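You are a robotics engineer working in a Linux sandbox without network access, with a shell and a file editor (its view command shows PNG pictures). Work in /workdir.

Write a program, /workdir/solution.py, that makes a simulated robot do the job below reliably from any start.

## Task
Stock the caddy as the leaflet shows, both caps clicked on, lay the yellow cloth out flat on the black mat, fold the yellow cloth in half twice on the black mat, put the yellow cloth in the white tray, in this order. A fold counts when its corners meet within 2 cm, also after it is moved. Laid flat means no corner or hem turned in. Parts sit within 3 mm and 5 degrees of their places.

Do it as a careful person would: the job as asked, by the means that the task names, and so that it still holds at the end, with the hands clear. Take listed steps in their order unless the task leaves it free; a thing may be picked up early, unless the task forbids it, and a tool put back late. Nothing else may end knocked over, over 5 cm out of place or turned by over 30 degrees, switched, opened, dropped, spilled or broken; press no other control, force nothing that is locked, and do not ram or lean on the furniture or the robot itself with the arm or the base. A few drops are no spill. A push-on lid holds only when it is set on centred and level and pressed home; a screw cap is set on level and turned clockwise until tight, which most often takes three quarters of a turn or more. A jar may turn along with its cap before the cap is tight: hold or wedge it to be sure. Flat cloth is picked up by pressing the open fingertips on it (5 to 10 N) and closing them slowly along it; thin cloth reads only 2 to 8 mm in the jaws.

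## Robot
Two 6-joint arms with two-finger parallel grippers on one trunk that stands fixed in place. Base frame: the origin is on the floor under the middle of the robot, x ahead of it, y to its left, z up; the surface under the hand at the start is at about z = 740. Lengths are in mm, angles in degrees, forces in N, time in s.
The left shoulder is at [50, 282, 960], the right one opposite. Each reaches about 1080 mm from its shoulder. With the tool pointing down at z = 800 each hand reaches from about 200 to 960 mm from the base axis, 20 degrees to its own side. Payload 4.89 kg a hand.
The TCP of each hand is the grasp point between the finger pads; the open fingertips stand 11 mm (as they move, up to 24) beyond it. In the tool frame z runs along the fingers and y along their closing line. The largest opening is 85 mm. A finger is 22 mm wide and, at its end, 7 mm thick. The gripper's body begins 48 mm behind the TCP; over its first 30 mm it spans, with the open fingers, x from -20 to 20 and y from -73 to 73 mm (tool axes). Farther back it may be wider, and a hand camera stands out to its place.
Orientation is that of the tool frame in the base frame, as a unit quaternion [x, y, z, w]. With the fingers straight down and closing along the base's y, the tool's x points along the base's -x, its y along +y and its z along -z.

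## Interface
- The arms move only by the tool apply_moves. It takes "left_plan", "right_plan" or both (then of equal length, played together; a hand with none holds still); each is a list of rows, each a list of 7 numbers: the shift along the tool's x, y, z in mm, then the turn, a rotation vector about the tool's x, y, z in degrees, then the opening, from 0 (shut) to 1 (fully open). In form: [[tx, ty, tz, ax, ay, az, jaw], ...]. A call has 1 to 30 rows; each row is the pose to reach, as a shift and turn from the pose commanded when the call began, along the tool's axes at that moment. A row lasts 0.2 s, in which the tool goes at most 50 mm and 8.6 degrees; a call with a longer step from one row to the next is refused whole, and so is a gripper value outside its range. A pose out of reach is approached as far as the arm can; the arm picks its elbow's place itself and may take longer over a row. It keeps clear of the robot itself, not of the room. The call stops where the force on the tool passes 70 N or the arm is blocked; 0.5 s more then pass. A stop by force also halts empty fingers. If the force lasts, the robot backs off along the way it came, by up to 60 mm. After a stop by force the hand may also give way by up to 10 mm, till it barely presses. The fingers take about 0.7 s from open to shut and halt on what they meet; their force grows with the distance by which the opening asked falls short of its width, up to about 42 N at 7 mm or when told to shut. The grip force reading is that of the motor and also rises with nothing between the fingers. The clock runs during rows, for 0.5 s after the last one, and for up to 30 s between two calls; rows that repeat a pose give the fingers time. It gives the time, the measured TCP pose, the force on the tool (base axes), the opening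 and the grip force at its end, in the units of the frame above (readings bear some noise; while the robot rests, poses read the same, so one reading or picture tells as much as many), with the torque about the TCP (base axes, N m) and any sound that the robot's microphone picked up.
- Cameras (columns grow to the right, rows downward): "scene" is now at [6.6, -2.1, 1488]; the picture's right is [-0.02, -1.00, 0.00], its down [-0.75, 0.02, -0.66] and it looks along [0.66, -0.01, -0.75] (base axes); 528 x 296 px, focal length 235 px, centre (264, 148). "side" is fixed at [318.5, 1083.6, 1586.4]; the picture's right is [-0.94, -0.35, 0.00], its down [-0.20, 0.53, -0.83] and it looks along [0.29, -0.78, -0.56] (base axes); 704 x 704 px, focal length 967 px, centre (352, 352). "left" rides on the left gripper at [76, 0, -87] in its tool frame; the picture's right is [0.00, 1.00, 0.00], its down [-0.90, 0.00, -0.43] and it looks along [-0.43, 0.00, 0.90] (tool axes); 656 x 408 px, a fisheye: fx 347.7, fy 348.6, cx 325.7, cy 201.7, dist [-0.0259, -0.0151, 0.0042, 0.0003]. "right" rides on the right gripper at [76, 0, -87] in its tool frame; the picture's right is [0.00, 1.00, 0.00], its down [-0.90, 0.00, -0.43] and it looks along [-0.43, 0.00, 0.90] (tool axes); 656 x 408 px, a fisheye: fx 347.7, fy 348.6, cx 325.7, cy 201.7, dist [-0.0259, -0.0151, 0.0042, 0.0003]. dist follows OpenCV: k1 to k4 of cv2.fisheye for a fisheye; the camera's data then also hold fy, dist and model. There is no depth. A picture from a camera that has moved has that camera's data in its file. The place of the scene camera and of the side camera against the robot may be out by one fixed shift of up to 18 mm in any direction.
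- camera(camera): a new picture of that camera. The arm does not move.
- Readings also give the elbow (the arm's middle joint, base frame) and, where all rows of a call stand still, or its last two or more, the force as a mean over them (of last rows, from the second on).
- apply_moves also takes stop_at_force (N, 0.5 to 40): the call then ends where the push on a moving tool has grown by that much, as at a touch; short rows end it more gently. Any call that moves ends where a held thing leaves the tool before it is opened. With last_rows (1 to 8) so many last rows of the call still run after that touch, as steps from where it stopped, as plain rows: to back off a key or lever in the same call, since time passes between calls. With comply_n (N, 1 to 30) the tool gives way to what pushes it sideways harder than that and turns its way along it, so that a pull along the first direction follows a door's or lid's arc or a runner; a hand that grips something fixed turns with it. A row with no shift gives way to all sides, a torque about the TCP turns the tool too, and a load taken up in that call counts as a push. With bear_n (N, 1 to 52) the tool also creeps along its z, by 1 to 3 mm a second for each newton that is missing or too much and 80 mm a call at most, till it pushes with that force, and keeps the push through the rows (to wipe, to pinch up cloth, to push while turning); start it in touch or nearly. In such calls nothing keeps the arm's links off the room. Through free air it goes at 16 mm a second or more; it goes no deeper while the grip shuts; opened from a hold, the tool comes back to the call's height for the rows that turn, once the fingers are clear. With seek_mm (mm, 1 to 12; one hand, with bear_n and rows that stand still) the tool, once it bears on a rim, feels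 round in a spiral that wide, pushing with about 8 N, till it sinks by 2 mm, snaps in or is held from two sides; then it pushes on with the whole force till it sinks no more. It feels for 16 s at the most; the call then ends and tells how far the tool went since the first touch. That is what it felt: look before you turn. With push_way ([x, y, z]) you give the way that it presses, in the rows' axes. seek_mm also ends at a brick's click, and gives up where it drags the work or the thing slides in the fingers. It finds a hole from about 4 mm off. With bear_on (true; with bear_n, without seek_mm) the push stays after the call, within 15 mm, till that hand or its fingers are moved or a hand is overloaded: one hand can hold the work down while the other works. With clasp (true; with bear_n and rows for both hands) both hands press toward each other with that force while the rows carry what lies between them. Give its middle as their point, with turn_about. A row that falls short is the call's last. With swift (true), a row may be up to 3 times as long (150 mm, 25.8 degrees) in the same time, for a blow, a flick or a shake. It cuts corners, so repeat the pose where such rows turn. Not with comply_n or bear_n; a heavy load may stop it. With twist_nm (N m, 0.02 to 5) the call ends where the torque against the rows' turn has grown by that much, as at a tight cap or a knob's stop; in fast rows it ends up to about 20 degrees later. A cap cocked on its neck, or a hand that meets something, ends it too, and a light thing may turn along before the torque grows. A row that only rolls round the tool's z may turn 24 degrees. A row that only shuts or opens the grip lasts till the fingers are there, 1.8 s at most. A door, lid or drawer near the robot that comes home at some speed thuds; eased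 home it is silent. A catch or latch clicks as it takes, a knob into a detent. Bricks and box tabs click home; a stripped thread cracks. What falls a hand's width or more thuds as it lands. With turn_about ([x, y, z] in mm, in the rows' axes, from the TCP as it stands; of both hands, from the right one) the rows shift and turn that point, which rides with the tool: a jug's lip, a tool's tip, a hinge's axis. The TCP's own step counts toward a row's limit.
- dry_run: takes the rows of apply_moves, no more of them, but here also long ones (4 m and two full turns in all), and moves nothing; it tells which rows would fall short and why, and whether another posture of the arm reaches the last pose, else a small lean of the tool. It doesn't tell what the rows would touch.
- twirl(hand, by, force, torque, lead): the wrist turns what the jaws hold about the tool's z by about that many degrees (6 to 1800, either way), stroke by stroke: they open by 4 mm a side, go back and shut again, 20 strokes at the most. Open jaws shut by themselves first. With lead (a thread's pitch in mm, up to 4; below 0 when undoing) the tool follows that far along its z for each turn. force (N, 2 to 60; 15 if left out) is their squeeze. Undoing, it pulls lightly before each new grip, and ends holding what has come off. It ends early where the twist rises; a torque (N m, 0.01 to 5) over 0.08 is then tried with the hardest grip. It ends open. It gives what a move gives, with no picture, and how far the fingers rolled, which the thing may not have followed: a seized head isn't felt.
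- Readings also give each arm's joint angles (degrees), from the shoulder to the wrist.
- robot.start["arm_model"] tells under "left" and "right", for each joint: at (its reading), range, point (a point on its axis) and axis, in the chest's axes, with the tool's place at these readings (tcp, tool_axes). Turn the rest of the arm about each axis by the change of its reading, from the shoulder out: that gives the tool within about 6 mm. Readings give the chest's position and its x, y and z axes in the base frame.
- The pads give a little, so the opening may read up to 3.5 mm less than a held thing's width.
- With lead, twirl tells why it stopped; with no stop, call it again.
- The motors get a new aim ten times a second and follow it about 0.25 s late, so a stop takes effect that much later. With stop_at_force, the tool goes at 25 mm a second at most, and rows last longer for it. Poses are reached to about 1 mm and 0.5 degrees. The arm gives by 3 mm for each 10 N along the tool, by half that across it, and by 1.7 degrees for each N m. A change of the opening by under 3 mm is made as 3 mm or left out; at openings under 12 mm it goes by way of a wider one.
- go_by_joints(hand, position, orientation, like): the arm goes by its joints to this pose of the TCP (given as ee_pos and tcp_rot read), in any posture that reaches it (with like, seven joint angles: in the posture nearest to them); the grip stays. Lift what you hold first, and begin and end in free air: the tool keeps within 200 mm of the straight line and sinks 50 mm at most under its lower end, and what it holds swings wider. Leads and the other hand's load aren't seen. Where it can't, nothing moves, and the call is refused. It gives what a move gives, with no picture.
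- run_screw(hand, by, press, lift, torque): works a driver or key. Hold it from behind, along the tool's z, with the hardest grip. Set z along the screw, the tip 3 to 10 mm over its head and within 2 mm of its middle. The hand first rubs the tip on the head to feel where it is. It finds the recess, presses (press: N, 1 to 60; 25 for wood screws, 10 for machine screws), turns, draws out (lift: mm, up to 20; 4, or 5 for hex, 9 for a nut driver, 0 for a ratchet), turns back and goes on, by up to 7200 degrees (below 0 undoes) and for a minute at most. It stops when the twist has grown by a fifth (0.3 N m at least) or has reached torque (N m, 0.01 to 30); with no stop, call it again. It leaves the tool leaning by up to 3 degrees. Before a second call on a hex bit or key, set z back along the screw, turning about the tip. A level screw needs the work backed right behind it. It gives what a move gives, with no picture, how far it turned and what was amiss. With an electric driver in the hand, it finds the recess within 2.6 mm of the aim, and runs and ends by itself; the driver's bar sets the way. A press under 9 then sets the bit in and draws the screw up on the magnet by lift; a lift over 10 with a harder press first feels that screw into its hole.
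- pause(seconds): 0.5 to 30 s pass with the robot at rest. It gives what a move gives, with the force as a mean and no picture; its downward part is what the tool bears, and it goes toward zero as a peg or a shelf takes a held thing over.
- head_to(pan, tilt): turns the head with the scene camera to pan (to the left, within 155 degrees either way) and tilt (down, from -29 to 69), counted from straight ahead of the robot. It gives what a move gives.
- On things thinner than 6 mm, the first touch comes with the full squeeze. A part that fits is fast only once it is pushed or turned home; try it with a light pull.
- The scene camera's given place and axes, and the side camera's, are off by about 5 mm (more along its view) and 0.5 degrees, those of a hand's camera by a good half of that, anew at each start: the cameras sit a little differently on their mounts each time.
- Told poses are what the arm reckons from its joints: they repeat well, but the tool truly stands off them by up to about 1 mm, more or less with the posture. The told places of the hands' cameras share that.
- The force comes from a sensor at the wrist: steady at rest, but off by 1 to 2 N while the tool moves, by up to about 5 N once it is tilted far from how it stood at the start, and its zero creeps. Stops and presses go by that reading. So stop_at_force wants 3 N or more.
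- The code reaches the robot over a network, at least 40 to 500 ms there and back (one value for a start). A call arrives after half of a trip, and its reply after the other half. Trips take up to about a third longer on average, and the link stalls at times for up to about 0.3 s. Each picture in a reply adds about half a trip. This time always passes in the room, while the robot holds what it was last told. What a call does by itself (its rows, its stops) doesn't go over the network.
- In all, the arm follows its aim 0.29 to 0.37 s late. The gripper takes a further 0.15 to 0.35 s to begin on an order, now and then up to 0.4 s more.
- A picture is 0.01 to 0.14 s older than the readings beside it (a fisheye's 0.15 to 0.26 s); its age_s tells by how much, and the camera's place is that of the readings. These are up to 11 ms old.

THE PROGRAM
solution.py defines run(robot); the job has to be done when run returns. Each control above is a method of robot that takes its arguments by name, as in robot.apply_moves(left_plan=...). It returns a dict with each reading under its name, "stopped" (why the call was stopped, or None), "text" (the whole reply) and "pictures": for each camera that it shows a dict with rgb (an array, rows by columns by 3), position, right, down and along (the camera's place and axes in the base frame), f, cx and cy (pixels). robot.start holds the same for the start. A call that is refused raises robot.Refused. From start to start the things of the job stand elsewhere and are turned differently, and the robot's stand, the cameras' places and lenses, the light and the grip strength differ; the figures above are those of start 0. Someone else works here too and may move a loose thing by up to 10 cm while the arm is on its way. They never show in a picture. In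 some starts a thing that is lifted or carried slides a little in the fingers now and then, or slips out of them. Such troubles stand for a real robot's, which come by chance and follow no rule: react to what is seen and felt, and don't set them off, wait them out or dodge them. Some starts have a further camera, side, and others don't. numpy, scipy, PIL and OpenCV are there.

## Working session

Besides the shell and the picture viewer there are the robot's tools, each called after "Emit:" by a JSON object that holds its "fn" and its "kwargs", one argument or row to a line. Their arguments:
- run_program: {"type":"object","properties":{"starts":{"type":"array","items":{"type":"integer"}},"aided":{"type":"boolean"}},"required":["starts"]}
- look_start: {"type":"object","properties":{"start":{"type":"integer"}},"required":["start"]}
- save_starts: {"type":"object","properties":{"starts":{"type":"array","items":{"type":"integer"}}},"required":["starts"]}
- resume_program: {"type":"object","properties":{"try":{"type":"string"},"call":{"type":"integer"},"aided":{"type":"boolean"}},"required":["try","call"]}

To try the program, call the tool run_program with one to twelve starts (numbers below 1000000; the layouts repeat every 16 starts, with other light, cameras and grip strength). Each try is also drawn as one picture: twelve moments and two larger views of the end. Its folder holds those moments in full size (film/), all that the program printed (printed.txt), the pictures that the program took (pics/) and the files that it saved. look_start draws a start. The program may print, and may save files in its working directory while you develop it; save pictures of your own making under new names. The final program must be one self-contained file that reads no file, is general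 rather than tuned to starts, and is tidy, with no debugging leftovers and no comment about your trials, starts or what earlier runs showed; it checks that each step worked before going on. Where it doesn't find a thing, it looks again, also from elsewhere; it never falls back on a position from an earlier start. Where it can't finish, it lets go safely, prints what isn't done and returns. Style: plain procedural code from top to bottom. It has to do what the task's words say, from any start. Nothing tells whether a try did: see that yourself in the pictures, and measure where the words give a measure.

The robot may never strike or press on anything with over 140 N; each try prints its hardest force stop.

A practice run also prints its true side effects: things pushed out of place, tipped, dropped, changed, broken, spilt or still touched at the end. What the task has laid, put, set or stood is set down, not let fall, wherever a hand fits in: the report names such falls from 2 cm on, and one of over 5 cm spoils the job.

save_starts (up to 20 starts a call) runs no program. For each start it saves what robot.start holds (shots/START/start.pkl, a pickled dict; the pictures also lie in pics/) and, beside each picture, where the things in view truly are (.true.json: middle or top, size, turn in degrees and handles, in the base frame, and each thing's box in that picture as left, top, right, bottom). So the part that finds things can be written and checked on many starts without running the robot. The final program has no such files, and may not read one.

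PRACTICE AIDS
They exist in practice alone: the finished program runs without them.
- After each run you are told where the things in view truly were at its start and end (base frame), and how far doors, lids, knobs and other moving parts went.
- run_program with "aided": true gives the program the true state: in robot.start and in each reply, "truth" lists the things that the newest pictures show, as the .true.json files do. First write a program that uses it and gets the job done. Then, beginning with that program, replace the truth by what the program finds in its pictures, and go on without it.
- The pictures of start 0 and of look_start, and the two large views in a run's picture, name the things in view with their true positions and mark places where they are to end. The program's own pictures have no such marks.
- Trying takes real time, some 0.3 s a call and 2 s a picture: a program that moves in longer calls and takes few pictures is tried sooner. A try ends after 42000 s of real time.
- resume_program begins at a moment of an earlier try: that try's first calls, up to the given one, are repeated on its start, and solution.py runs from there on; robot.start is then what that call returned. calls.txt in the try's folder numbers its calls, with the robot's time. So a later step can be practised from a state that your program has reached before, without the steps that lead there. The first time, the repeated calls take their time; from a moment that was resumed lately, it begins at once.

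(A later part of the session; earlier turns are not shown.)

Emit:
{"fn": "run_program", "kwargs": {
  "starts": [224,225,227,228,229,231,232,233,234,235,236,239],
  "aided": true
}}

```text
start 224: the program ran to its end; ended at 706 s after 356 calls; force stops 0; side effects: none; picture: runs/088_start224/film.png
truly, at the start (base frame, mm): cleaning caddy middle [786.0, 333.0, 756.0], turned 168.0 degrees; screen spray middle [548.0, 345.0, 792.0], turned -125.0 degrees; dusting brush middle [615.0, 269.0, 787.0], turned -102.0 degrees; swab tube middle [493.0, 355.0, 773.0], turned 165.0 degrees; spray cap middle [620.0, 320.0, 754.0], turned 44.0 degrees; swab tube top middle [571.0, 399.0, 750.0], turned -161.0 degrees; yellow cloth middle [924.0, -416.0, 759.0], its own corners [[915.0, -433.0, 741.0], [1016.0, -378.0, 741.0], [949.0, -463.0, 773.0], [812.0, -466.0, 741.0]], 23% lying open; black mat top [683.0, -21.0, 742.0], turned -91.0 degrees; white tray top [604.0, -384.0, 744.0], turned -91.0 degrees; white tray middle [604.0, -384.0, 752.0], turned -91.0 degrees; bit packet middle [669.0, -566.0, 748.0], turned -5.0 degrees; pick tin middle [764.0, -568.0, 748.0], turned -91.0 degrees; battery packet middle [549.0, -563.0, 748.0], turned 2.0 degrees; teal kit box inner wall middle [641.0, -689.0, 741.0], turned to -0.0 degrees (shut 90.0, open 0.0); teal kit box wall top middle [640.0, -718.0, 741.0], turned to -0.0 degrees (shut 90.0, open 0.0)
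truly, at the end (base frame, mm): cleaning caddy middle [786.0, 333.0, 756.0], turned 168.0 degrees; screen spray middle [831.0, 323.0, 797.0], turned -126.0 degrees; dusting brush middle [783.0, 333.0, 793.0], turned -40.0 degrees; swab tube middle [740.0, 343.0, 779.0], turned 165.0 degrees; spray cap middle [831.0, 323.0, 840.0], turned 43.0 degrees; swab tube top middle [740.0, 343.0, 813.0], turned -161.0 degrees; yellow cloth middle [611.0, -375.0, 748.0], its own corners [[547.0, -450.0, 751.0], [551.0, -457.0, 747.0], [544.0, -446.0, 746.0], [550.0, -449.0, 745.0]], 27% lying open; black mat top [683.0, -21.0, 742.0], turned -91.0 degrees; white tray top [604.0, -384.0, 744.0], turned -91.0 degrees; battery packet middle [549.0, -563.0, 748.0], turned 2.0 degrees; white tray middle [604.0, -384.0, 752.0], turned -91.0 degrees; bit packet middle [669.0, -566.0, 748.0], turned -5.0 degrees; teal kit box right front ear middle [512.0, -745.0, 741.0], turned to -0.0 degrees (shut 90.0, open 0.0); teal kit box inner wall middle [641.0, -689.0, 741.0], turned to -0.0 degrees (shut 90.0, open 0.0); teal kit box wall top middle [640.0, -718.0, 741.0], turned to -0.0 degrees (shut 90.0, open 0.0); pick tin middle [764.0, -568.0, 748.0], turned -91.0 degrees
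truly, parts that move: teal kit box inner wall turns from 90 (shut) to 0 (open) degrees: -0 at the start, -0 to -0 on the way, -0 at the end; teal kit box wall top turns from 90 (shut) to 0 (open) degrees: -0 at the start, -0 to -0 on the way, -0 at the end; teal kit box right front ear turns from 90 (shut) to 0 (open) degrees: -0 at the start, -0 to -0 on the way, -0 at the end; teal kit box left front ear turns from 90 (shut) to 0 (open) degrees: -0 at the start, -0 to -0 on the way, -0 at the end; teal kit box front wall turns from 90 (shut) to 0 (open) degrees: -0 at the start, -0 to -0 on the way, -0 at the end
Done.

start 225: the program ran to its end; ended at 1588 s after 756 calls; force stops 0; side effects: polish cloth is still touched; picture: runs/088_start225/film.png
truly, at the start (base frame, mm): cleaning caddy middle [785.0, 301.0, 756.0], turned 97.0 degrees; screen spray middle [609.0, 378.0, 792.0], turned -163.0 degrees; dusting brush middle [498.0, 273.0, 787.0], turned -13.0 degrees; swab tube middle [697.0, 299.0, 773.0], turned -139.0 degrees; spray cap middle [516.0, 366.0, 754.0], turned -176.0 degrees; swab tube top middle [608.0, 277.0, 750.0], turned -98.0 degrees; yellow cloth middle [972.0, -387.0, 757.0], its own corners [[955.0, -403.0, 741.0], [1066.0, -358.0, 741.0], [1033.0, -310.0, 741.0], [826.0, -426.0, 741.0]], 32% lying open; black mat top [704.0, -37.0, 742.0], turned -88.0 degrees; white tray top [649.0, -404.0, 744.0], turned -88.0 degrees; white tray middle [649.0, -404.0, 752.0], turned -88.0 degrees; battery packet middle [606.0, -586.0, 748.0], turned 5.0 degrees; leaflet middle [1055.0, 53.0, 873.0], turned -90.0 degrees; bit packet middle [726.0, -581.0, 748.0], turned -2.0 degrees
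truly, at the end (base frame, mm): cleaning caddy middle [785.0, 301.0, 756.0], turned 97.0 degrees; screen spray middle [792.0, 255.0, 797.0], turned -163.0 degrees; dusting brush middle [785.0, 303.0, 793.0], turned -13.0 degrees; swab tube middle [780.0, 349.0, 779.0], turned -139.0 degrees; spray cap middle [792.0, 255.0, 840.0], turned -176.0 degrees; swab tube top middle [780.0, 349.0, 813.0], turned -98.0 degrees; yellow cloth middle [803.0, -141.0, 759.0], its own corners [[758.0, -189.0, 751.0], [728.0, -174.0, 743.0], [713.0, -22.0, 743.0], [742.0, -86.0, 743.0]], 27% lying open; black mat top [704.0, -37.0, 742.0], turned -88.0 degrees; white tray top [649.0, -404.0, 744.0], turned -88.0 degrees; leaflet middle [1055.0, 53.0, 873.0], turned -90.0 degrees; white tray middle [649.0, -404.0, 752.0], turned -88.0 degrees; pick tin middle [821.0, -578.0, 748.0], turned -88.0 degrees; bit packet middle [726.0, -581.0, 748.0], turned -2.0 degrees
truly, parts that move: teal kit box right front ear turns from 90 (shut) to 0 (open) degrees: -0 at the start, -0 to -0 on the way, -0 at the end; teal kit box inner wall turns from 90 (shut) to 0 (open) degrees: -0 at the start, -0 to -0 on the way, -0 at the end; teal kit box front wall turns from 90 (shut) to 0 (open) degrees: -0 at the start, -0 to -0 on the way, -0 at the end; teal kit box wall top turns from 90 (shut) to 0 (open) degrees: -0 at the start, -0 to -0 on the way, -0 at the end; teal kit box left front ear turns from 90 (shut) to 0 (open) degrees: -0 at the start, -0 to -0 on the way, -0 at the end
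Not done: time

start 227: the program ran to its end; ended at 1199 s after 592 calls; force stops 0; side effects: none; picture: runs/088_start227/film.png
truly, at the start (base frame, mm): cleaning caddy middle [652.0, 300.0, 757.0], turned -166.0 degrees; screen spray middle [610.0, 388.0, 792.0], turned 44.0 degrees; dusting brush middle [839.0, 375.0, 787.0], turned -45.0 degrees; swab tube middle [518.0, 348.0, 773.0], turned -36.0 degrees; spray cap middle [454.0, 295.0, 754.0], turned -43.0 degrees; swab tube top middle [647.0, 449.0, 750.0], turned 175.0 degrees; yellow cloth middle [899.0, -352.0, 759.0], its own corners [[884.0, -367.0, 741.0], [1001.0, -331.0, 742.0], [897.0, -388.0, 775.0], [792.0, -400.0, 741.0]], 21% lying open; black mat top [683.0, 35.0, 742.0], turned -83.0 degrees; white tray top [658.0, -336.0, 744.0], turned -83.0 degrees; white tray middle [658.0, -336.0, 752.0], turned -83.0 degrees; battery packet middle [630.0, -520.0, 748.0], turned 10.0 degrees; bit packet middle [749.0, -506.0, 748.0], turned 3.0 degrees
truly, at the end (base frame, mm): cleaning caddy middle [653.0, 300.0, 757.0], turned -166.0 degrees; screen spray middle [699.0, 313.0, 799.0], turned 44.0 degrees; dusting brush middle [651.0, 301.0, 794.0], turned -45.0 degrees; swab tube middle [608.0, 289.0, 781.0], turned -34.0 degrees; spray cap middle [699.0, 315.0, 841.0], turned -38.0 degrees; swab tube top middle [608.0, 290.0, 814.0], turned 180.0 degrees; yellow cloth middle [668.0, -330.0, 749.0], its own corners [[606.0, -406.0, 754.0], [616.0, -411.0, 745.0], [607.0, -407.0, 752.0], [617.0, -413.0, 748.0]], 26% lying open; black mat top [683.0, 35.0, 742.0], turned -83.0 degrees; white tray top [658.0, -336.0, 744.0], turned -83.0 degrees; battery packet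 middle [630.0, -520.0, 748.0], turned 10.0 degrees; white tray middle [658.0, -336.0, 752.0], turned -83.0 degrees; bit packet middle [749.0, -506.0, 748.0], turned 3.0 degrees; teal kit box right front ear middle [620.0, -705.0, 741.0], turned to -0.0 degrees (shut 90.0, open 0.0); teal kit box inner wall middle [739.0, -632.0, 741.0], turned to -0.0 degrees (shut 90.0, open 0.0)
truly, parts that move: teal kit box right front ear turns from 90 (shut) to 0 (open) degrees: -0 at the start, -0 to -0 on the way, -0 at the end; teal kit box inner wall turns from 90 (shut) to 0 (open) degrees: -0 at the start, -0 to -0 on the way, -0 at the end; teal kit box wall top turns from 90 (shut) to 0 (open) degrees: -0 at the start, -0 to -0 on the way, -0 at the end; teal kit box front wall turns from 90 (shut) to 0 (open) degrees: -0 at the start, -0 to -0 on the way, -0 at the end; teal kit box left front ear turns from 90 (shut) to 0 (open) degrees: -0 at the start, -0 to -0 on the way, -0 at the end
Done.

start 228: the program ran to its end; ended at 1449 s after 639 calls; force stops 0; side effects: polish cloth is still touched; picture: runs/088_start228/film.png
truly, at the start (base frame, mm): cleaning caddy middle [605.0, 376.0, 756.0], turned -113.0 degrees; screen spray middle [434.0, 412.0, 792.0], turned 98.0 degrees; dusting brush middle [440.0, 339.0, 787.0], turned 55.0 degrees; swab tube middle [496.0, 359.0, 773.0], turned -36.0 degrees; spray cap middle [350.0, 437.0, 754.0], turned -151.0 degrees; swab tube top middle [504.0, 408.0, 750.0], turned -60.0 degrees; yellow cloth middle [838.0, -318.0, 760.0], its own corners [[835.0, -335.0, 741.0], [942.0, -280.0, 742.0], [858.0, -372.0, 768.0], [723.0, -353.0, 741.0]], 22% lying open; black mat top [584.0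, 41.0, 742.0], turned -86.0 degrees; white tray top [540.0, -329.0, 744.0], turned -86.0 degrees; white tray middle [540.0, -329.0, 752.0], turned -86.0 degrees; battery packet middle [503.0, -512.0, 748.0], turned 7.0 degrees; bit packet middle [622.0, -503.0, 748.0], turned 0.0 degrees; leaflet middle [937.0, 81.0, 873.0], turned -85.0 degrees
truly, at the end (base frame, mm): cleaning caddy middle [605.0, 376.0, 756.0], turned -113.0 degrees; screen spray middle [624.0, 419.0, 797.0], turned 97.0 degrees; dusting brush middle [604.0, 374.0, 793.0], turned 70.0 degrees; swab tube middle [586.0, 332.0, 779.0], turned -37.0 degrees; spray cap middle [624.0, 419.0, 840.0], turned -152.0 degrees; swab tube top middle [586.0, 332.0, 813.0], turned -60.0 degrees; yellow cloth middle [606.0, -35.0, 988.0], its own corners [[610.0, -34.0, 868.0], [613.0, 111.0, 1076.0], [607.0, -55.0, 862.0], [646.0, -127.0, 1027.0]], 24% lying open; black mat top [584.0, 41.0, 742.0], turned -86.0 degrees; white tray top [540.0, -330.0, 744.0], turned -86.0 degrees; white tray middle [540.0, -330.0, 752.0], turned -86.0 degrees; leaflet middle [937.0, 81.0, 873.0], turned -85.0 degrees
truly, parts that move: teal kit box inner wall turns from 90 (shut) to 0 (open) degrees: -0 at the start, -0 to -0 on the way, -0 at the end; teal kit box right front ear turns from 90 (shut) to 0 (open) degrees: -0 at the start, -0 to -0 on the way, -0 at the end; teal kit box wall top turns from 90 (shut) to 0 (open) degrees: -0 at the start, -0 to -0 on the way, -0 at the end; teal kit box front wall turns from 90 (shut) to 0 (open) degrees: -0 at the start, -0 to -0 on the way, -0 at the end; teal kit box left front ear turns from 90 (shut) to 0 (open) degrees: -0 at the start, -0 to -0 on the way, -0 at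 the end
Not done: time

start 229: the program ran to its end; ended at 741 s after 384 calls; force stops 0; side effects: none; picture: runs/088_start229/film.png
truly, at the start (base frame, mm): cleaning caddy middle [638.0, 447.0, 756.0], turned -91.0 degrees; screen spray middle [776.0, 437.0, 792.0], turned -93.0 degrees; dusting brush middle [450.0, 435.0, 787.0], turned 81.0 degrees; swab tube middle [708.0, 440.0, 773.0], turned 35.0 degrees; spray cap middle [514.0, 379.0, 754.0], turned -151.0 degrees; swab tube top middle [737.0, 530.0, 750.0], turned 170.0 degrees; yellow cloth middle [933.0, -240.0, 761.0], its own corners [[910.0, -261.0, 741.0], [1008.0, -211.0, 742.0], [933.0, -291.0, 778.0], [852.0, -307.0, 741.0]], 20% lying open; black mat top [654.0, 117.0, 742.0], turned -87.0 degrees; white tray top [607.0, -252.0, 744.0], turned -87.0 degrees; white tray middle [607.0, -252.0, 752.0], turned -87.0 degrees; battery packet middle [567.0, -434.0, 748.0], turned 6.0 degrees; bit packet middle [687.0, -427.0, 748.0], turned -1.0 degrees
truly, at the end (base frame, mm): cleaning caddy middle [638.0, 447.0, 756.0], turned -91.0 degrees; screen spray middle [640.0, 494.0, 797.0], turned -133.0 degrees; dusting brush middle [638.0, 444.0, 793.0], turned 81.0 degrees; swab tube middle [638.0, 400.0, 779.0], turned -34.0 degrees; spray cap middle [640.0, 494.0, 840.0], turned -152.0 degrees; swab tube top middle [638.0, 400.0, 813.0], turned 103.0 degrees; yellow cloth middle [616.0, -249.0, 748.0], its own corners [[562.0, -330.0, 754.0], [551.0, -324.0, 752.0], [552.0, -327.0, 745.0], [550.0, -324.0, 748.0]], 26% lying open; black mat top [654.0, 117.0, 742.0], turned -87.0 degrees; white tray top [607.0, -252.0, 744.0], turned -87.0 degrees; battery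 packet middle [567.0, -434.0, 748.0], turned 6.0 degrees; teal kit box right front ear middle [546.0, -618.0, 741.0], turned to -0.0 degrees (shut 90.0, open 0.0); bit packet middle [687.0, -427.0, 748.0], turned -1.0 degrees; white tray middle [607.0, -252.0, 752.0], turned -87.0 degrees; teal kit box inner wall middle [670.0, -552.0, 741.0], turned to -0.0 degrees (shut 90.0, open 0.0); teal kit box wall top middle [672.0, -581.0, 741.0], turned to -0.0 degrees (shut 90.0, open 0.0); teal kit box front wall middle [673.0, -610.0, 741.0], turned to -0.0 degrees (shut 90.0, open 0.0)
truly, parts that move: teal kit box right front ear turns from 90 (shut) to 0 (open) degrees: -0 at the start, -0 to -0 on the way, -0 at the end; teal kit box inner wall turns from 90 (shut) to 0 (open) degrees: -0 at the start, -0 to -0 on the way, -0 at the end; teal kit box wall top turns from 90 (shut) to 0 (open) degrees: -0 at the start, -0 to -0 on the way, -0 at the end; teal kit box front wall turns from 90 (shut) to 0 (open) degrees: -0 at the start, -0 to -0 on the way, -0 at the end; teal kit box left front ear turns from 90 (shut) to 0 (open) degrees: -0 at the start, -0 to -0 on the way, -0 at the end
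Done.

start 231: the program ran to its end; ended at 732 s after 383 calls; force stops 0; side effects: none; picture: runs/088_start231/film.png
truly, at the start (base frame, mm): cleaning caddy middle [762.0, 356.0, 756.0], turned -176.0 degrees; screen spray middle [602.0, 297.0, 792.0], turned -162.0 degrees; dusting brush middle [596.0, 376.0, 787.0], turned -50.0 degrees; swab tube middle [529.0, 302.0, 773.0], turned -17.0 degrees; spray cap middle [476.0, 247.0, 754.0], turned -140.0 degrees; swab tube top middle [539.0, 361.0, 750.0], turned 76.0 degrees; yellow cloth middle [883.0, -337.0, 763.0], its own corners [[873.0, -345.0, 741.0], [982.0, -318.0, 742.0], [879.0, -392.0, 774.0], [778.0, -367.0, 741.0]], 23% lying open; black mat top [697.0, -37.0, 742.0], turned -90.0 degrees; white tray top [626.0, -402.0, 744.0], turned -90.0 degrees; white tray middle [626.0, -402.0, 752.0], turned -90.0 degrees; bit packet middle [696.0, -582.0, 748.0], turned -4.0 degrees; battery packet middle [576.0, -582.0, 748.0], turned 3.0 degrees; pick tin middle [791.0, -583.0, 748.0], turned -90.0 degrees
truly, at the end (base frame, mm): cleaning caddy middle [762.0, 356.0, 756.0], turned -176.0 degrees; screen spray middle [810.0, 359.0, 797.0], turned -122.0 degrees; dusting brush middle [760.0, 356.0, 793.0], turned -50.0 degrees; swab tube middle [716.0, 353.0, 779.0], turned -16.0 degrees; spray cap middle [810.0, 359.0, 840.0], turned -144.0 degrees; swab tube top middle [716.0, 353.0, 813.0], turned 77.0 degrees; yellow cloth middle [638.0, -398.0, 748.0], its own corners [[579.0, -477.0, 754.0], [567.0, -469.0, 751.0], [574.0, -471.0, 745.0], [568.0, -469.0, 746.0]], 26% lying open; black mat top [697.0, -37.0, 742.0], turned -90.0 degrees; white tray top [626.0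, -402.0, 744.0], turned -90.0 degrees; white tray middle [626.0, -402.0, 752.0], turned -90.0 degrees; battery packet middle [576.0, -582.0, 748.0], turned 3.0 degrees; bit packet middle [696.0, -582.0, 748.0], turned -4.0 degrees; teal kit box right front ear middle [542.0, -764.0, 741.0], turned to -0.0 degrees (shut 90.0, open 0.0); teal kit box inner wall middle [670.0, -706.0, 741.0], turned to -0.0 degrees (shut 90.0, open 0.0)
truly, parts that move: teal kit box right front ear turns from 90 (shut) to 0 (open) degrees: -0 at the start, -0 to -0 on the way, -0 at the end; teal kit box inner wall turns from 90 (shut) to 0 (open) degrees: -0 at the start, -0 to -0 on the way, -0 at the end; teal kit box wall top turns from 90 (shut) to 0 (open) degrees: -0 at the start, -0 to -0 on the way, -0 at the end; teal kit box front wall turns from 90 (shut) to 0 (open) degrees: -0 at the start, -0 to -0 on the way, -0 at the end
Done.

start 232: the program ran to its end; ended at 776 s after 395 calls; force stops 0; side effects: none; picture: runs/088_start232/film.png
truly, at the start (base frame, mm): cleaning caddy middle [664.0, 370.0, 758.0], turned -174.0 degrees; screen spray middle [504.0, 373.0, 792.0], turned -68.0 degrees; dusting brush middle [439.0, 490.0, 787.0], turned -144.0 degrees; swab tube middle [437.0, 438.0, 773.0], turned 3.0 degrees; spray cap middle [390.0, 396.0, 754.0], turned 176.0 degrees; swab tube top middle [689.0, 496.0, 750.0], turned -33.0 degrees; yellow cloth middle [835.0, -195.0, 763.0], its own corners [[826.0, -211.0, 741.0], [935.0, -186.0, 741.0], [865.0, -206.0, 800.0], [724.0, -208.0, 741.0]], 22% lying open; black mat top [595.0, 105.0, 742.0], turned -84.0 degrees; white tray top [563.0, -265.0, 744.0], turned -84.0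 degrees; white tray middle [563.0, -265.0, 752.0], turned -84.0 degrees; leaflet middle [951.0, 165.0, 873.0], turned -83.0 degrees; bit packet middle [650.0, -437.0, 748.0], turned 2.0 degrees; pick tin middle [745.0, -428.0, 748.0], turned -84.0 degrees; battery packet middle [531.0, -449.0, 748.0], turned 9.0 degrees
truly, at the end (base frame, mm): cleaning caddy middle [665.0, 370.0, 758.0], turned -174.0 degrees; screen spray middle [712.0, 376.0, 799.0], turned -69.0 degrees; dusting brush middle [662.0, 371.0, 794.0], turned 157.0 degrees; swab tube middle [618.0, 365.0, 781.0], turned 2.0 degrees; spray cap middle [712.0, 379.0, 842.0], turned 173.0 degrees; swab tube top middle [618.0, 367.0, 814.0], turned -33.0 degrees; yellow cloth middle [572.0, -253.0, 748.0], its own corners [[513.0, -331.0, 755.0], [528.0, -342.0, 745.0], [507.0, -328.0, 746.0], [512.0, -331.0, 745.0]], 27% lying open; black mat top [595.0, 105.0, 742.0], turned -84.0 degrees; white tray top [563.0, -265.0, 744.0], turned -84.0 degrees; battery packet middle [531.0, -449.0, 748.0], turned 9.0 degrees; bit packet middle [650.0, -437.0, 748.0], turned 2.0 degrees; teal kit box right front ear middle [517.0, -634.0, 741.0], turned to -0.0 degrees (shut 90.0, open 0.0); white tray middle [563.0, -265.0, 752.0], turned -84.0 degrees; teal kit box inner wall middle [638.0, -563.0, 741.0], turned to -0.0 degrees (shut 90.0, open 0.0); teal kit box wall top middle [641.0, -592.0, 741.0], turned to -0.0 degrees (shut 90.0, open 0.0); teal kit box front wall middle [644.0, -621.0, 741.0], turned to -0.0 degrees (shut 90.0, open 0.0)
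truly, parts that move: teal kit box right front ear turns from 90 (shut) to 0 (open) degrees: -0 at the start, -0 to -0 on the way, -0 at the end; teal kit box inner wall turns from 90 (shut) to 0 (open) degrees: -0 at the start, -0 to -0 on the way, -0 at the end; teal kit box wall top turns from 90 (shut) to 0 (open) degrees: -0 at the start, -0 to -0 on the way, -0 at the end; teal kit box front wall turns from 90 (shut) to 0 (open) degrees: -0 at the start, -0 to -0 on the way, -0 at the end
Done.

start 233: the program ran to its end; ended at 1507 s after 775 calls; force stops 0; side effects: polish cloth is still touched; picture: runs/088_start233/film.png
truly, at the start (base frame, mm): cleaning caddy middle [606.0, 279.0, 756.0], turned -42.0 degrees; screen spray middle [373.0, 345.0, 792.0], turned 1.0 degrees; dusting brush middle [487.0, 252.0, 787.0], turned 44.0 degrees; swab tube middle [698.0, 179.0, 773.0], turned 6.0 degrees; spray cap middle [400.0, 204.0, 754.0], turned -92.0 degrees; swab tube top middle [405.0, 256.0, 750.0], turned -113.0 degrees; yellow cloth middle [755.0, -367.0, 760.0], its own corners [[737.0, -380.0, 741.0], [836.0, -323.0, 742.0], [739.0, -433.0, 755.0], [671.0, -440.0, 743.0]], 19% lying open; black mat top [556.0, -87.0, 742.0], turned -88.0 degrees; white tray top [498.0, -454.0, 744.0], turned -88.0 degrees; white tray middle [498.0, -454.0, 752.0], turned -88.0 degrees
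truly, at the end (base frame, mm): cleaning caddy middle [606.0, 279.0, 756.0], turned -42.0 degrees; screen spray middle [571.0, 311.0, 797.0], turned 0.0 degrees; dusting brush middle [608.0, 277.0, 793.0], turned 48.0 degrees; swab tube middle [642.0, 247.0, 779.0], turned 4.0 degrees; spray cap middle [571.0, 311.0, 840.0], turned -62.0 degrees; swab tube top middle [642.0, 247.0, 813.0], turned -114.0 degrees; yellow cloth middle [572.0, -47.0, 1032.0], its own corners [[599.0, -14.0, 1029.0], [516.0, -64.0, 1071.0], [553.0, 81.0, 1089.0], [572.0, -43.0, 1029.0]], 21% lying open; black mat top [556.0, -87.0, 742.0], turned -88.0 degrees; white tray top [498.0, -454.0, 744.0], turned -88.0 degrees; leaflet middle [917.0, -17.0, 873.0], turned -88.0 degrees
truly, parts that move: teal kit box inner wall turns from 90 (shut) to 0 (open) degrees: -0 at the start, -0 to -0 on the way, -0 at the end; teal kit box wall top turns from 90 (shut) to 0 (open) degrees: -0 at the start, -0 to -0 on the way, -0 at the end; teal kit box left front ear turns from 90 (shut) to 0 (open) degrees: -0 at the start, -0 to -0 on the way, -0 at the end
Not done: time

start 234: the program ran to its end; ended at 924 s after 404 calls; force stops 0; side effects: none; picture: runs/088_start234/film.png
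truly, at the start (base frame, mm): cleaning caddy middle [627.0, 406.0, 756.0], turned -164.0 degrees; screen spray middle [761.0, 353.0, 792.0], turned 1.0 degrees; dusting brush middle [484.0, 330.0, 787.0], turned -70.0 degrees; swab tube middle [700.0, 296.0, 773.0], turned 176.0 degrees; spray cap middle [567.0, 301.0, 754.0], turned 152.0 degrees; swab tube top middle [476.0, 413.0, 750.0], turned 157.0 degrees; yellow cloth middle [932.0, -305.0, 765.0], its own corners [[919.0, -321.0, 742.0], [1030.0, -302.0, 742.0], [907.0, -366.0, 741.0], [839.0, -339.0, 741.0]], 19% lying open; black mat top [652.0, 14.0, 742.0], turned -88.0 degrees; white tray top [597.0, -354.0, 744.0], turned -88.0 degrees; white tray middle [597.0, -354.0, 752.0], turned -88.0 degrees
truly, at the end (base frame, mm): cleaning caddy middle [627.0, 406.0, 756.0], turned -164.0 degrees; screen spray middle [673.0, 419.0, 797.0], turned 2.0 degrees; dusting brush middle [625.0, 404.0, 793.0], turned -70.0 degrees; swab tube middle [583.0, 392.0, 779.0], turned 175.0 degrees; spray cap middle [673.0, 419.0, 840.0], turned 132.0 degrees; swab tube top middle [583.0, 392.0, 813.0], turned 156.0 degrees; yellow cloth middle [605.0, -349.0, 748.0], its own corners [[533.0, -415.0, 755.0], [547.0, -432.0, 745.0], [536.0, -420.0, 745.0], [545.0, -424.0, 745.0]], 27% lying open; black mat top [652.0, 14.0, 742.0], turned -88.0 degrees; white tray top [597.0, -354.0, 744.0], turned -88.0 degrees; battery packet middle [555.0, -536.0, 748.0], turned 5.0 degrees; white tray middle [597.0, -354.0, 752.0], turned -88.0 degrees; bit packet middle [675.0, -531.0, 748.0], turned -2.0 degrees; teal kit box right front ear middle [530.0, -719.0, 741.0], turned to -0.0 degrees (shut 90.0, open 0.0); teal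 kit box inner wall middle [655.0, -656.0, 741.0], turned to -0.0 degrees (shut 90.0, open 0.0); teal kit box wall top middle [656.0, -684.0, 741.0], turned to -0.0 degrees (shut 90.0, open 0.0); pick tin middle [770.0, -527.0, 748.0], turned -88.0 degrees
truly, parts that move: teal kit box right front ear turns from 90 (shut) to 0 (open) degrees: -0 at the start, -0 to -0 on the way, -0 at the end; teal kit box inner wall turns from 90 (shut) to 0 (open) degrees: -0 at the start, -0 to -0 on the way, -0 at the end; teal kit box wall top turns from 90 (shut) to 0 (open) degrees: -0 at the start, -0 to -0 on the way, -0 at the end; teal kit box left front ear turns from 90 (shut) to 0 (open) degrees: -0 at the start, -0 to -0 on the way, -0 at the end; teal kit box front wall turns from 90 (shut) to 0 (open) degrees: -0 at the start, -0 to -0 on the way, -0 at the end
Done.

start 235: the program ran to its end; ended at 667 s after 353 calls; force stops 0; side effects: none; picture: runs/088_start235/film.png
truly, at the start (base frame, mm): cleaning caddy middle [624.0, 347.0, 758.0], turned -39.0 degrees; screen spray middle [757.0, 410.0, 792.0], turned 102.0 degrees; dusting brush middle [837.0, 482.0, 787.0], turned 87.0 degrees; swab tube middle [496.0, 387.0, 773.0], turned -35.0 degrees; spray cap middle [579.0, 457.0, 754.0], turned 111.0 degrees; swab tube top middle [524.0, 451.0, 750.0], turned 31.0 degrees; yellow cloth middle [916.0, -341.0, 761.0], its own corners [[905.0, -341.0, 741.0], [1033.0, -357.0, 742.0], [865.0, -395.0, 768.0], [814.0, -316.0, 741.0]], 22% lying open; black mat top [692.0, 84.0, 742.0], turned -90.0 degrees; white tray top [624.0, -281.0, 744.0], turned -90.0 degrees; bit packet middle [695.0, -461.0, 748.0], turned -4.0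 degrees; white tray middle [624.0, -281.0, 752.0], turned -90.0 degrees; pick tin middle [790.0, -460.0, 748.0], turned -90.0 degrees; battery packet middle [575.0, -462.0, 748.0], turned 3.0 degrees; teal kit box inner wall middle [671.0, -585.0, 741.0], turned to -0.0 degrees (shut 90.0, open 0.0); teal kit box wall top middle [671.0, -614.0, 741.0], turned to -0.0 degrees (shut 90.0, open 0.0); teal kit box front wall middle [672.0, -643.0, 741.0], turned to -0.0 degrees (shut 90.0, open 0.0)
truly, at the end (base frame, mm): cleaning caddy middle [624.0, 347.0, 758.0], turned -39.0 degrees; screen spray middle [588.0, 378.0, 798.0], turned 102.0 degrees; dusting brush middle [626.0, 347.0, 794.0], turned 87.0 degrees; swab tube middle [661.0, 319.0, 781.0], turned -36.0 degrees; spray cap middle [588.0, 379.0, 841.0], turned -59.0 degrees; swab tube top middle [661.0, 319.0, 815.0], turned -170.0 degrees; yellow cloth middle [634.0, -270.0, 748.0], its own corners [[569.0, -341.0, 761.0], [577.0, -351.0, 745.0], [558.0, -336.0, 746.0], [562.0, -335.0, 745.0]], 27% lying open; black mat top [692.0, 84.0, 742.0], turned -90.0 degrees; white tray top [624.0, -281.0, 744.0], turned -90.0 degrees; battery packet middle [575.0, -462.0, 748.0], turned 3.0 degrees; teal kit box right front ear middle [544.0, -644.0, 741.0], turned to -0.0 degrees (shut 90.0, open 0.0); white tray middle [624.0, -281.0, 752.0], turned -90.0 degrees; bit packet middle [695.0, -461.0, 748.0], turned -4.0 degrees; teal kit box inner wall middle [671.0, -585.0, 741.0], turned to -0.0 degrees (shut 90.0, open 0.0); teal kit box wall top middle [671.0, -614.0, 741.0], turned to -0.0 degrees (shut 90.0, open 0.0); teal kit box front wall middle [672.0, -643.0, 741.0], turned to -0.0 degrees (shut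 90.0, open 0.0)
truly, parts that move: teal kit box inner wall turns from 90 (shut) to 0 (open) degrees: -0 at the start, -0 to -0 on the way, -0 at the end; teal kit box wall top turns from 90 (shut) to 0 (open) degrees: -0 at the start, -0 to -0 on the way, -0 at the end; teal kit box front wall turns from 90 (shut) to 0 (open) degrees: -0 at the start, -0 to -0 on the way, -0 at the end; teal kit box right front ear turns from 90 (shut) to 0 (open) degrees: -0 at the start, -0 to -0 on the way, -0 at the end; teal kit box left front ear turns from 90 (shut) to 0 (open) degrees: -0 at the start, -0 to -0 on the way, -0 at the end
Done.

start 236: the program ran to its end; ended at 936 s after 438 calls; force stops 0; side effects: none; picture: runs/088_start236/film.png
truly, at the start (base frame, mm): cleaning caddy middle [772.0, 423.0, 756.0], turned -150.0 degrees; screen spray middle [655.0, 368.0, 792.0], turned -106.0 degrees; dusting brush middle [443.0, 408.0, 787.0], turned 29.0 degrees; swab tube middle [428.0, 331.0, 773.0], turned -173.0 degrees; spray cap middle [544.0, 409.0, 754.0], turned -91.0 degrees; swab tube top middle [552.0, 459.0, 750.0], turned 160.0 degrees; yellow cloth middle [827.0, -258.0, 762.0], its own corners [[810.0, -275.0, 741.0], [918.0, -250.0, 742.0], [744.0, -300.0, 756.0], [725.0, -297.0, 741.0]], 17% lying open; black mat top [621.0, 53.0, 742.0], turned -87.0 degrees; white tray top [568.0, -315.0, 744.0], turned -87.0 degrees; white tray middle [568.0, -315.0, 752.0], turned -87.0 degrees; bit packet middle [647.0, -491.0, 748.0], turned -1.0 degrees; battery packet middle [527.0, -497.0, 748.0], turned 6.0 degrees; pick tin middle [742.0, -487.0, 748.0], turned -87.0 degrees
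truly, at the end (base frame, mm): cleaning caddy middle [772.0, 423.0, 756.0], turned -150.0 degrees; screen spray middle [812.0, 446.0, 797.0], turned -106.0 degrees; dusting brush middle [770.0, 422.0, 793.0], turned 29.0 degrees; swab tube middle [732.0, 399.0, 779.0], turned -172.0 degrees; spray cap middle [812.0, 446.0, 840.0], turned -116.0 degrees; swab tube top middle [732.0, 399.0, 813.0], turned 160.0 degrees; yellow cloth middle [575.0, -306.0, 749.0], its own corners [[504.0, -373.0, 748.0], [516.0, -374.0, 745.0], [511.0, -360.0, 764.0], [512.0, -388.0, 747.0]], 26% lying open; black mat top [621.0, 53.0, 742.0], turned -87.0 degrees; white tray top [568.0, -315.0, 744.0], turned -87.0 degrees; battery packet middle [527.0, -497.0, 748.0], turned 6.0 degrees; white tray middle [568.0, -315.0, 752.0], turned -87.0 degrees; bit packet middle [647.0, -491.0, 748.0], turned -1.0 degrees; teal kit box right front ear middle [503.0, -680.0, 741.0], turned to -0.0 degrees (shut 90.0, open 0.0); teal kit box inner wall middle [628.0, -616.0, 741.0], turned to -0.0 degrees (shut 90.0, open 0.0); teal kit box wall top middle [629.0, -645.0, 741.0], turned to -0.0 degrees (shut 90.0, open 0.0); teal kit box front wall middle [630.0, -674.0, 741.0], turned to -0.0 degrees (shut 90.0, open 0.0)
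truly, parts that move: teal kit box right front ear turns from 90 (shut) to 0 (open) degrees: -0 at the start, -0 to -0 on the way, -0 at the end; teal kit box inner wall turns from 90 (shut) to 0 (open) degrees: -0 at the start, -0 to -0 on the way, -0 at the end; teal kit box wall top turns from 90 (shut) to 0 (open) degrees: -0 at the start, -0 to -0 on the way, -0 at the end; teal kit box front wall turns from 90 (shut) to 0 (open) degrees: -0 at the start, -0 to -0 on the way, -0 at the end
Done.

start 239: the program ran to its end; ended at 688 s after 369 calls; force stops 0; side effects: none; picture: runs/088_start239/film.png
truly, at the start (base frame, mm): cleaning caddy middle [550.0, 444.0, 756.0], turned -81.0 degrees; screen spray middle [352.0, 342.0, 792.0], turned -21.0 degrees; dusting brush middle [625.0, 437.0, 787.0], turned -32.0 degrees; swab tube middle [418.0, 347.0, 773.0], turned 76.0 degrees; spray cap middle [478.0, 422.0, 754.0], turned 66.0 degrees; swab tube top middle [388.0, 451.0, 750.0], turned -26.0 degrees; yellow cloth middle [877.0, -245.0, 762.0], its own corners [[864.0, -262.0, 742.0], [975.0, -243.0, 742.0], [850.0, -294.0, 756.0], [776.0, -287.0, 741.0]], 19% lying open; black mat top [599.0, 79.0, 742.0], turned -84.0 degrees; white tray top [567.0, -291.0, 744.0], turned -84.0 degrees; white tray middle [567.0, -291.0, 752.0], turned -84.0 degrees; bit packet middle [655.0, -463.0, 748.0], turned 2.0 degrees; battery packet middle [535.0, -475.0, 748.0], turned 9.0 degrees; pick tin middle [749.0, -453.0, 748.0], turned -84.0 degrees; leaflet middle [942.0, 180.0, 873.0], turned -82.0 degrees; teal kit box inner wall middle [642.0, -589.0, 741.0], turned to -0.0 degrees (shut 90.0, open 0.0)
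truly, at the end (base frame, mm): cleaning caddy middle [550.0, 444.0, 756.0], turned -81.0 degrees; screen spray middle [543.0, 490.0, 797.0], turned -55.0 degrees; dusting brush middle [550.0, 441.0, 793.0], turned -97.0 degrees; swab tube middle [559.0, 397.0, 779.0], turned 72.0 degrees; spray cap middle [543.0, 490.0, 840.0], turned 141.0 degrees; swab tube top middle [559.0, 397.0, 813.0], turned -36.0 degrees; yellow cloth middle [575.0, -273.0, 752.0], its own corners [[519.0, -355.0, 756.0], [527.0, -368.0, 745.0], [512.0, -355.0, 745.0], [556.0, -230.0, 745.0]], 26% lying open; black mat top [599.0, 79.0, 742.0], turned -84.0 degrees; white tray top [567.0, -291.0, 744.0], turned -84.0 degrees; battery packet middle [535.0, -475.0, 748.0], turned 9.0 degrees; white tray middle [567.0, -291.0, 752.0], turned -84.0 degrees; bit packet middle [655.0, -463.0, 748.0], turned 2.0 degrees; teal kit box right front ear middle [521.0, -660.0, 741.0], turned to -0.0 degrees (shut 90.0, open 0.0); teal kit box inner wall middle [642.0, -589.0, 741.0], turned to -0.0 degrees (shut 90.0, open 0.0); teal kit box wall top middle [645.0, -617.0, 741.0], turned to -0.0 degrees (shut 90.0, open 0.0); teal kit box front wall middle [648.0, -647.0, 741.0], turned to -0.0 degrees (shut 90.0, open 0.0)
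truly, parts that move: teal kit box inner wall turns from 90 (shut) to 0 (open) degrees: -0 at the start, -0 to -0 on the way, -0 at the end; teal kit box right front ear turns from 90 (shut) to 0 (open) degrees: -0 at the start, -0 to -0 on the way, -0 at the end; teal kit box wall top turns from 90 (shut) to 0 (open) degrees: -0 at the start, -0 to -0 on the way, -0 at the end; teal kit box front wall turns from 90 (shut) to 0 (open) degrees: -0 at the start, -0 to -0 on the way, -0 at the end; teal kit box left front ear turns from 90 (shut) to 0 (open) degrees: -0 at the start, -0 to -0 on the way, -0 at the end
Done.
```

```bash
cd /workdir; python3 summ.py 088
```

```text
224  | open r2 t2 l2 s340 t2 r2 s243 t2 l2 s264 >98@240 | fold1 >99@252g294 l2r2 >49@274g6 | fold2 >50@290g295 l8r2 >26@312g14 | tray >27@330g13 l4r5 >27@355g13
225  | open r2 t2 l2 s334 t2 r2 s252 t2 l2 s262 >99@268 | fold1 >100@280g296 l2r2 >50@302g9 | fold2 >51@319g292 l4r2 >28@342g22 | open r2 t2 SHORT:hover@354 t2 SHORT:hover@361 t14 t2 l2 s234 t2 r2 s253 t9 >87@432 | open r0 r48 r2 t18 t9 t2 l2 s317 t13 >49@500 | open r0 r48 r2 t7 l2 s313 t2 r2 s261 t10 >75@579 | open r0 r48 r3 t4 l0 t2 l2 s287 t10 >32@656 | open r2 t10 l0 t11 l0 t12 t17 >32@730 | open r3 t15 t15 t15
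227  | open r2 t11 t2 l2 s330 t2 >49@224 | open r2 t2 l2 s315 t2 r2 s253 t17 >47@292 | open r0 r48 r4 t13 t3 SHORT:hover@320 t10 t16 >25@344 | open r10 t29 t15 t14 t17 >24@386 | open r3 t20 t2 l2 s311 t4 r2 s253 t2 l2 s261 >98@479 | fold1 >98@491g289 l2r2 >50@513g17 | fold2 >50@530g293 l3r3 >26@552g16 | tray >25@566g16 l5r4 >26@591g14
228  | open r2 t3 t16 t6 l2 s277 t2 r2 s392 >31@230 | open r0 r48 r2 t14 t12 t12 t11 >37@281 | open r3 t10 t8 l0 t10 t18 >28@339 | open r4 t4 l2 s304 t13 >42@385 | open r2 t7 l2 s359 t12 >46@431 | open r2 t3 l2 s329 t15 >51@476 | open r0 r48 r3 t11 t7 l2 s228 t14 >43@536 | open r2 >43@549 | open r0 r48 r2 t3 SHORT:hover@571 t12 l2 s265 t3 >56@611 | open r2 t6 l2
229  | open r2 t2 l2 s359 t2 r2 s254 t2 l2 s260 >99@261 | fold1 >100@277g293 l2r2 >50@299g8 | fold2 >51@317g292 l3r3 >27@339g14 | tray >26@358g17 l5r5 >26@383g15
231  | open r0 r48 r3 t4 l2 s268 t2 r2 s267 t2 l2 s258 >99@273 | fold1 >99@285g294 l2r2 >51@307g7 | fold2 >50@320g291 l2r2 >26@343g16 | tray >27@357g17 l5r4 >26@382g16
232  | open r3 t10 t3 l2 s325 t2 r2 s246 t2 l2 s267 >99@275 | fold1 >99@291g291 l2r2 >49@313g7 | fold2 >50@329g296 l2r2 >27@351g24 | tray >27@369g24 l4r4 >27@394g25
233  | open r3 t5 l5 s309 t2 r2 s227 t2 l2 s254 >98@237 | fold1 >99@249g289 l2r2 >49@271g13 | fold2 >50@284g293 l3r3 >27@306g18 | open r0 r48 r2 t6 l2 s310 t2 r2 s256 t2 l2 s263 >99@404 | fold1 >98@417g293 l2r2 >50@439g16 | fold2 >52@452g299 l3r3 >26@474g26 | open r0 r48 r3 t18 t8 t19 t13 >19@526 | open r2 t2 l2 s343 t15 >59@571 | open r0 r48 r0 r2 t19 t21 t11 t10 >31@631 | open r3 t13 t15 t13 t13 >47@673 | open r2 t2 l2 s285 t16 >40@718 | open r0 r48 r9 t24 t18 t19 t4 l2
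234  | open r4 t12 t2 l2 s272 t2 r2 s225 t2 l2 s256 >98@272 | fold1 >98@284g294 l2r2 >50@306g18 | fold2 >51@322g300 l2r2 >26@344g17 | tray >27@362g24 >27@378g26 l4r4 >27@403g24
235  | open r4 t2 l2 s302 t2 r2 s252 t2 l2 s260 >100@243 | fold1 >99@255g290 l2r2 >51@277g8 | fold2 >50@291g294 l2r3 >28@313g24 | tray >27@327g26 l5r5 >27@352g24
236  | open r2 t2 l2 s394 >33@191 | open r4 t14 t16 t8 t21 >28@233 | open r3 t5 l2 s289 t2 r2 s254 t3 l2 s258 >95@319 | fold1 >97@331g282 l2r2 >49@353g15 | fold2 >50@370g292 l3r9 >26@394g34 | tray >26@412g33 l4r5 >26@437g33
239  | open r9 t5 l2 s337 t2 r2 s234 t2 l2 s261 >100@248 | fold1 >99@264g290 l2r2 >52@286g20 | fold2 >50@302g301 l2r4 >26@325g23 | tray >26@343g25 l5r4 >26@368g141
```

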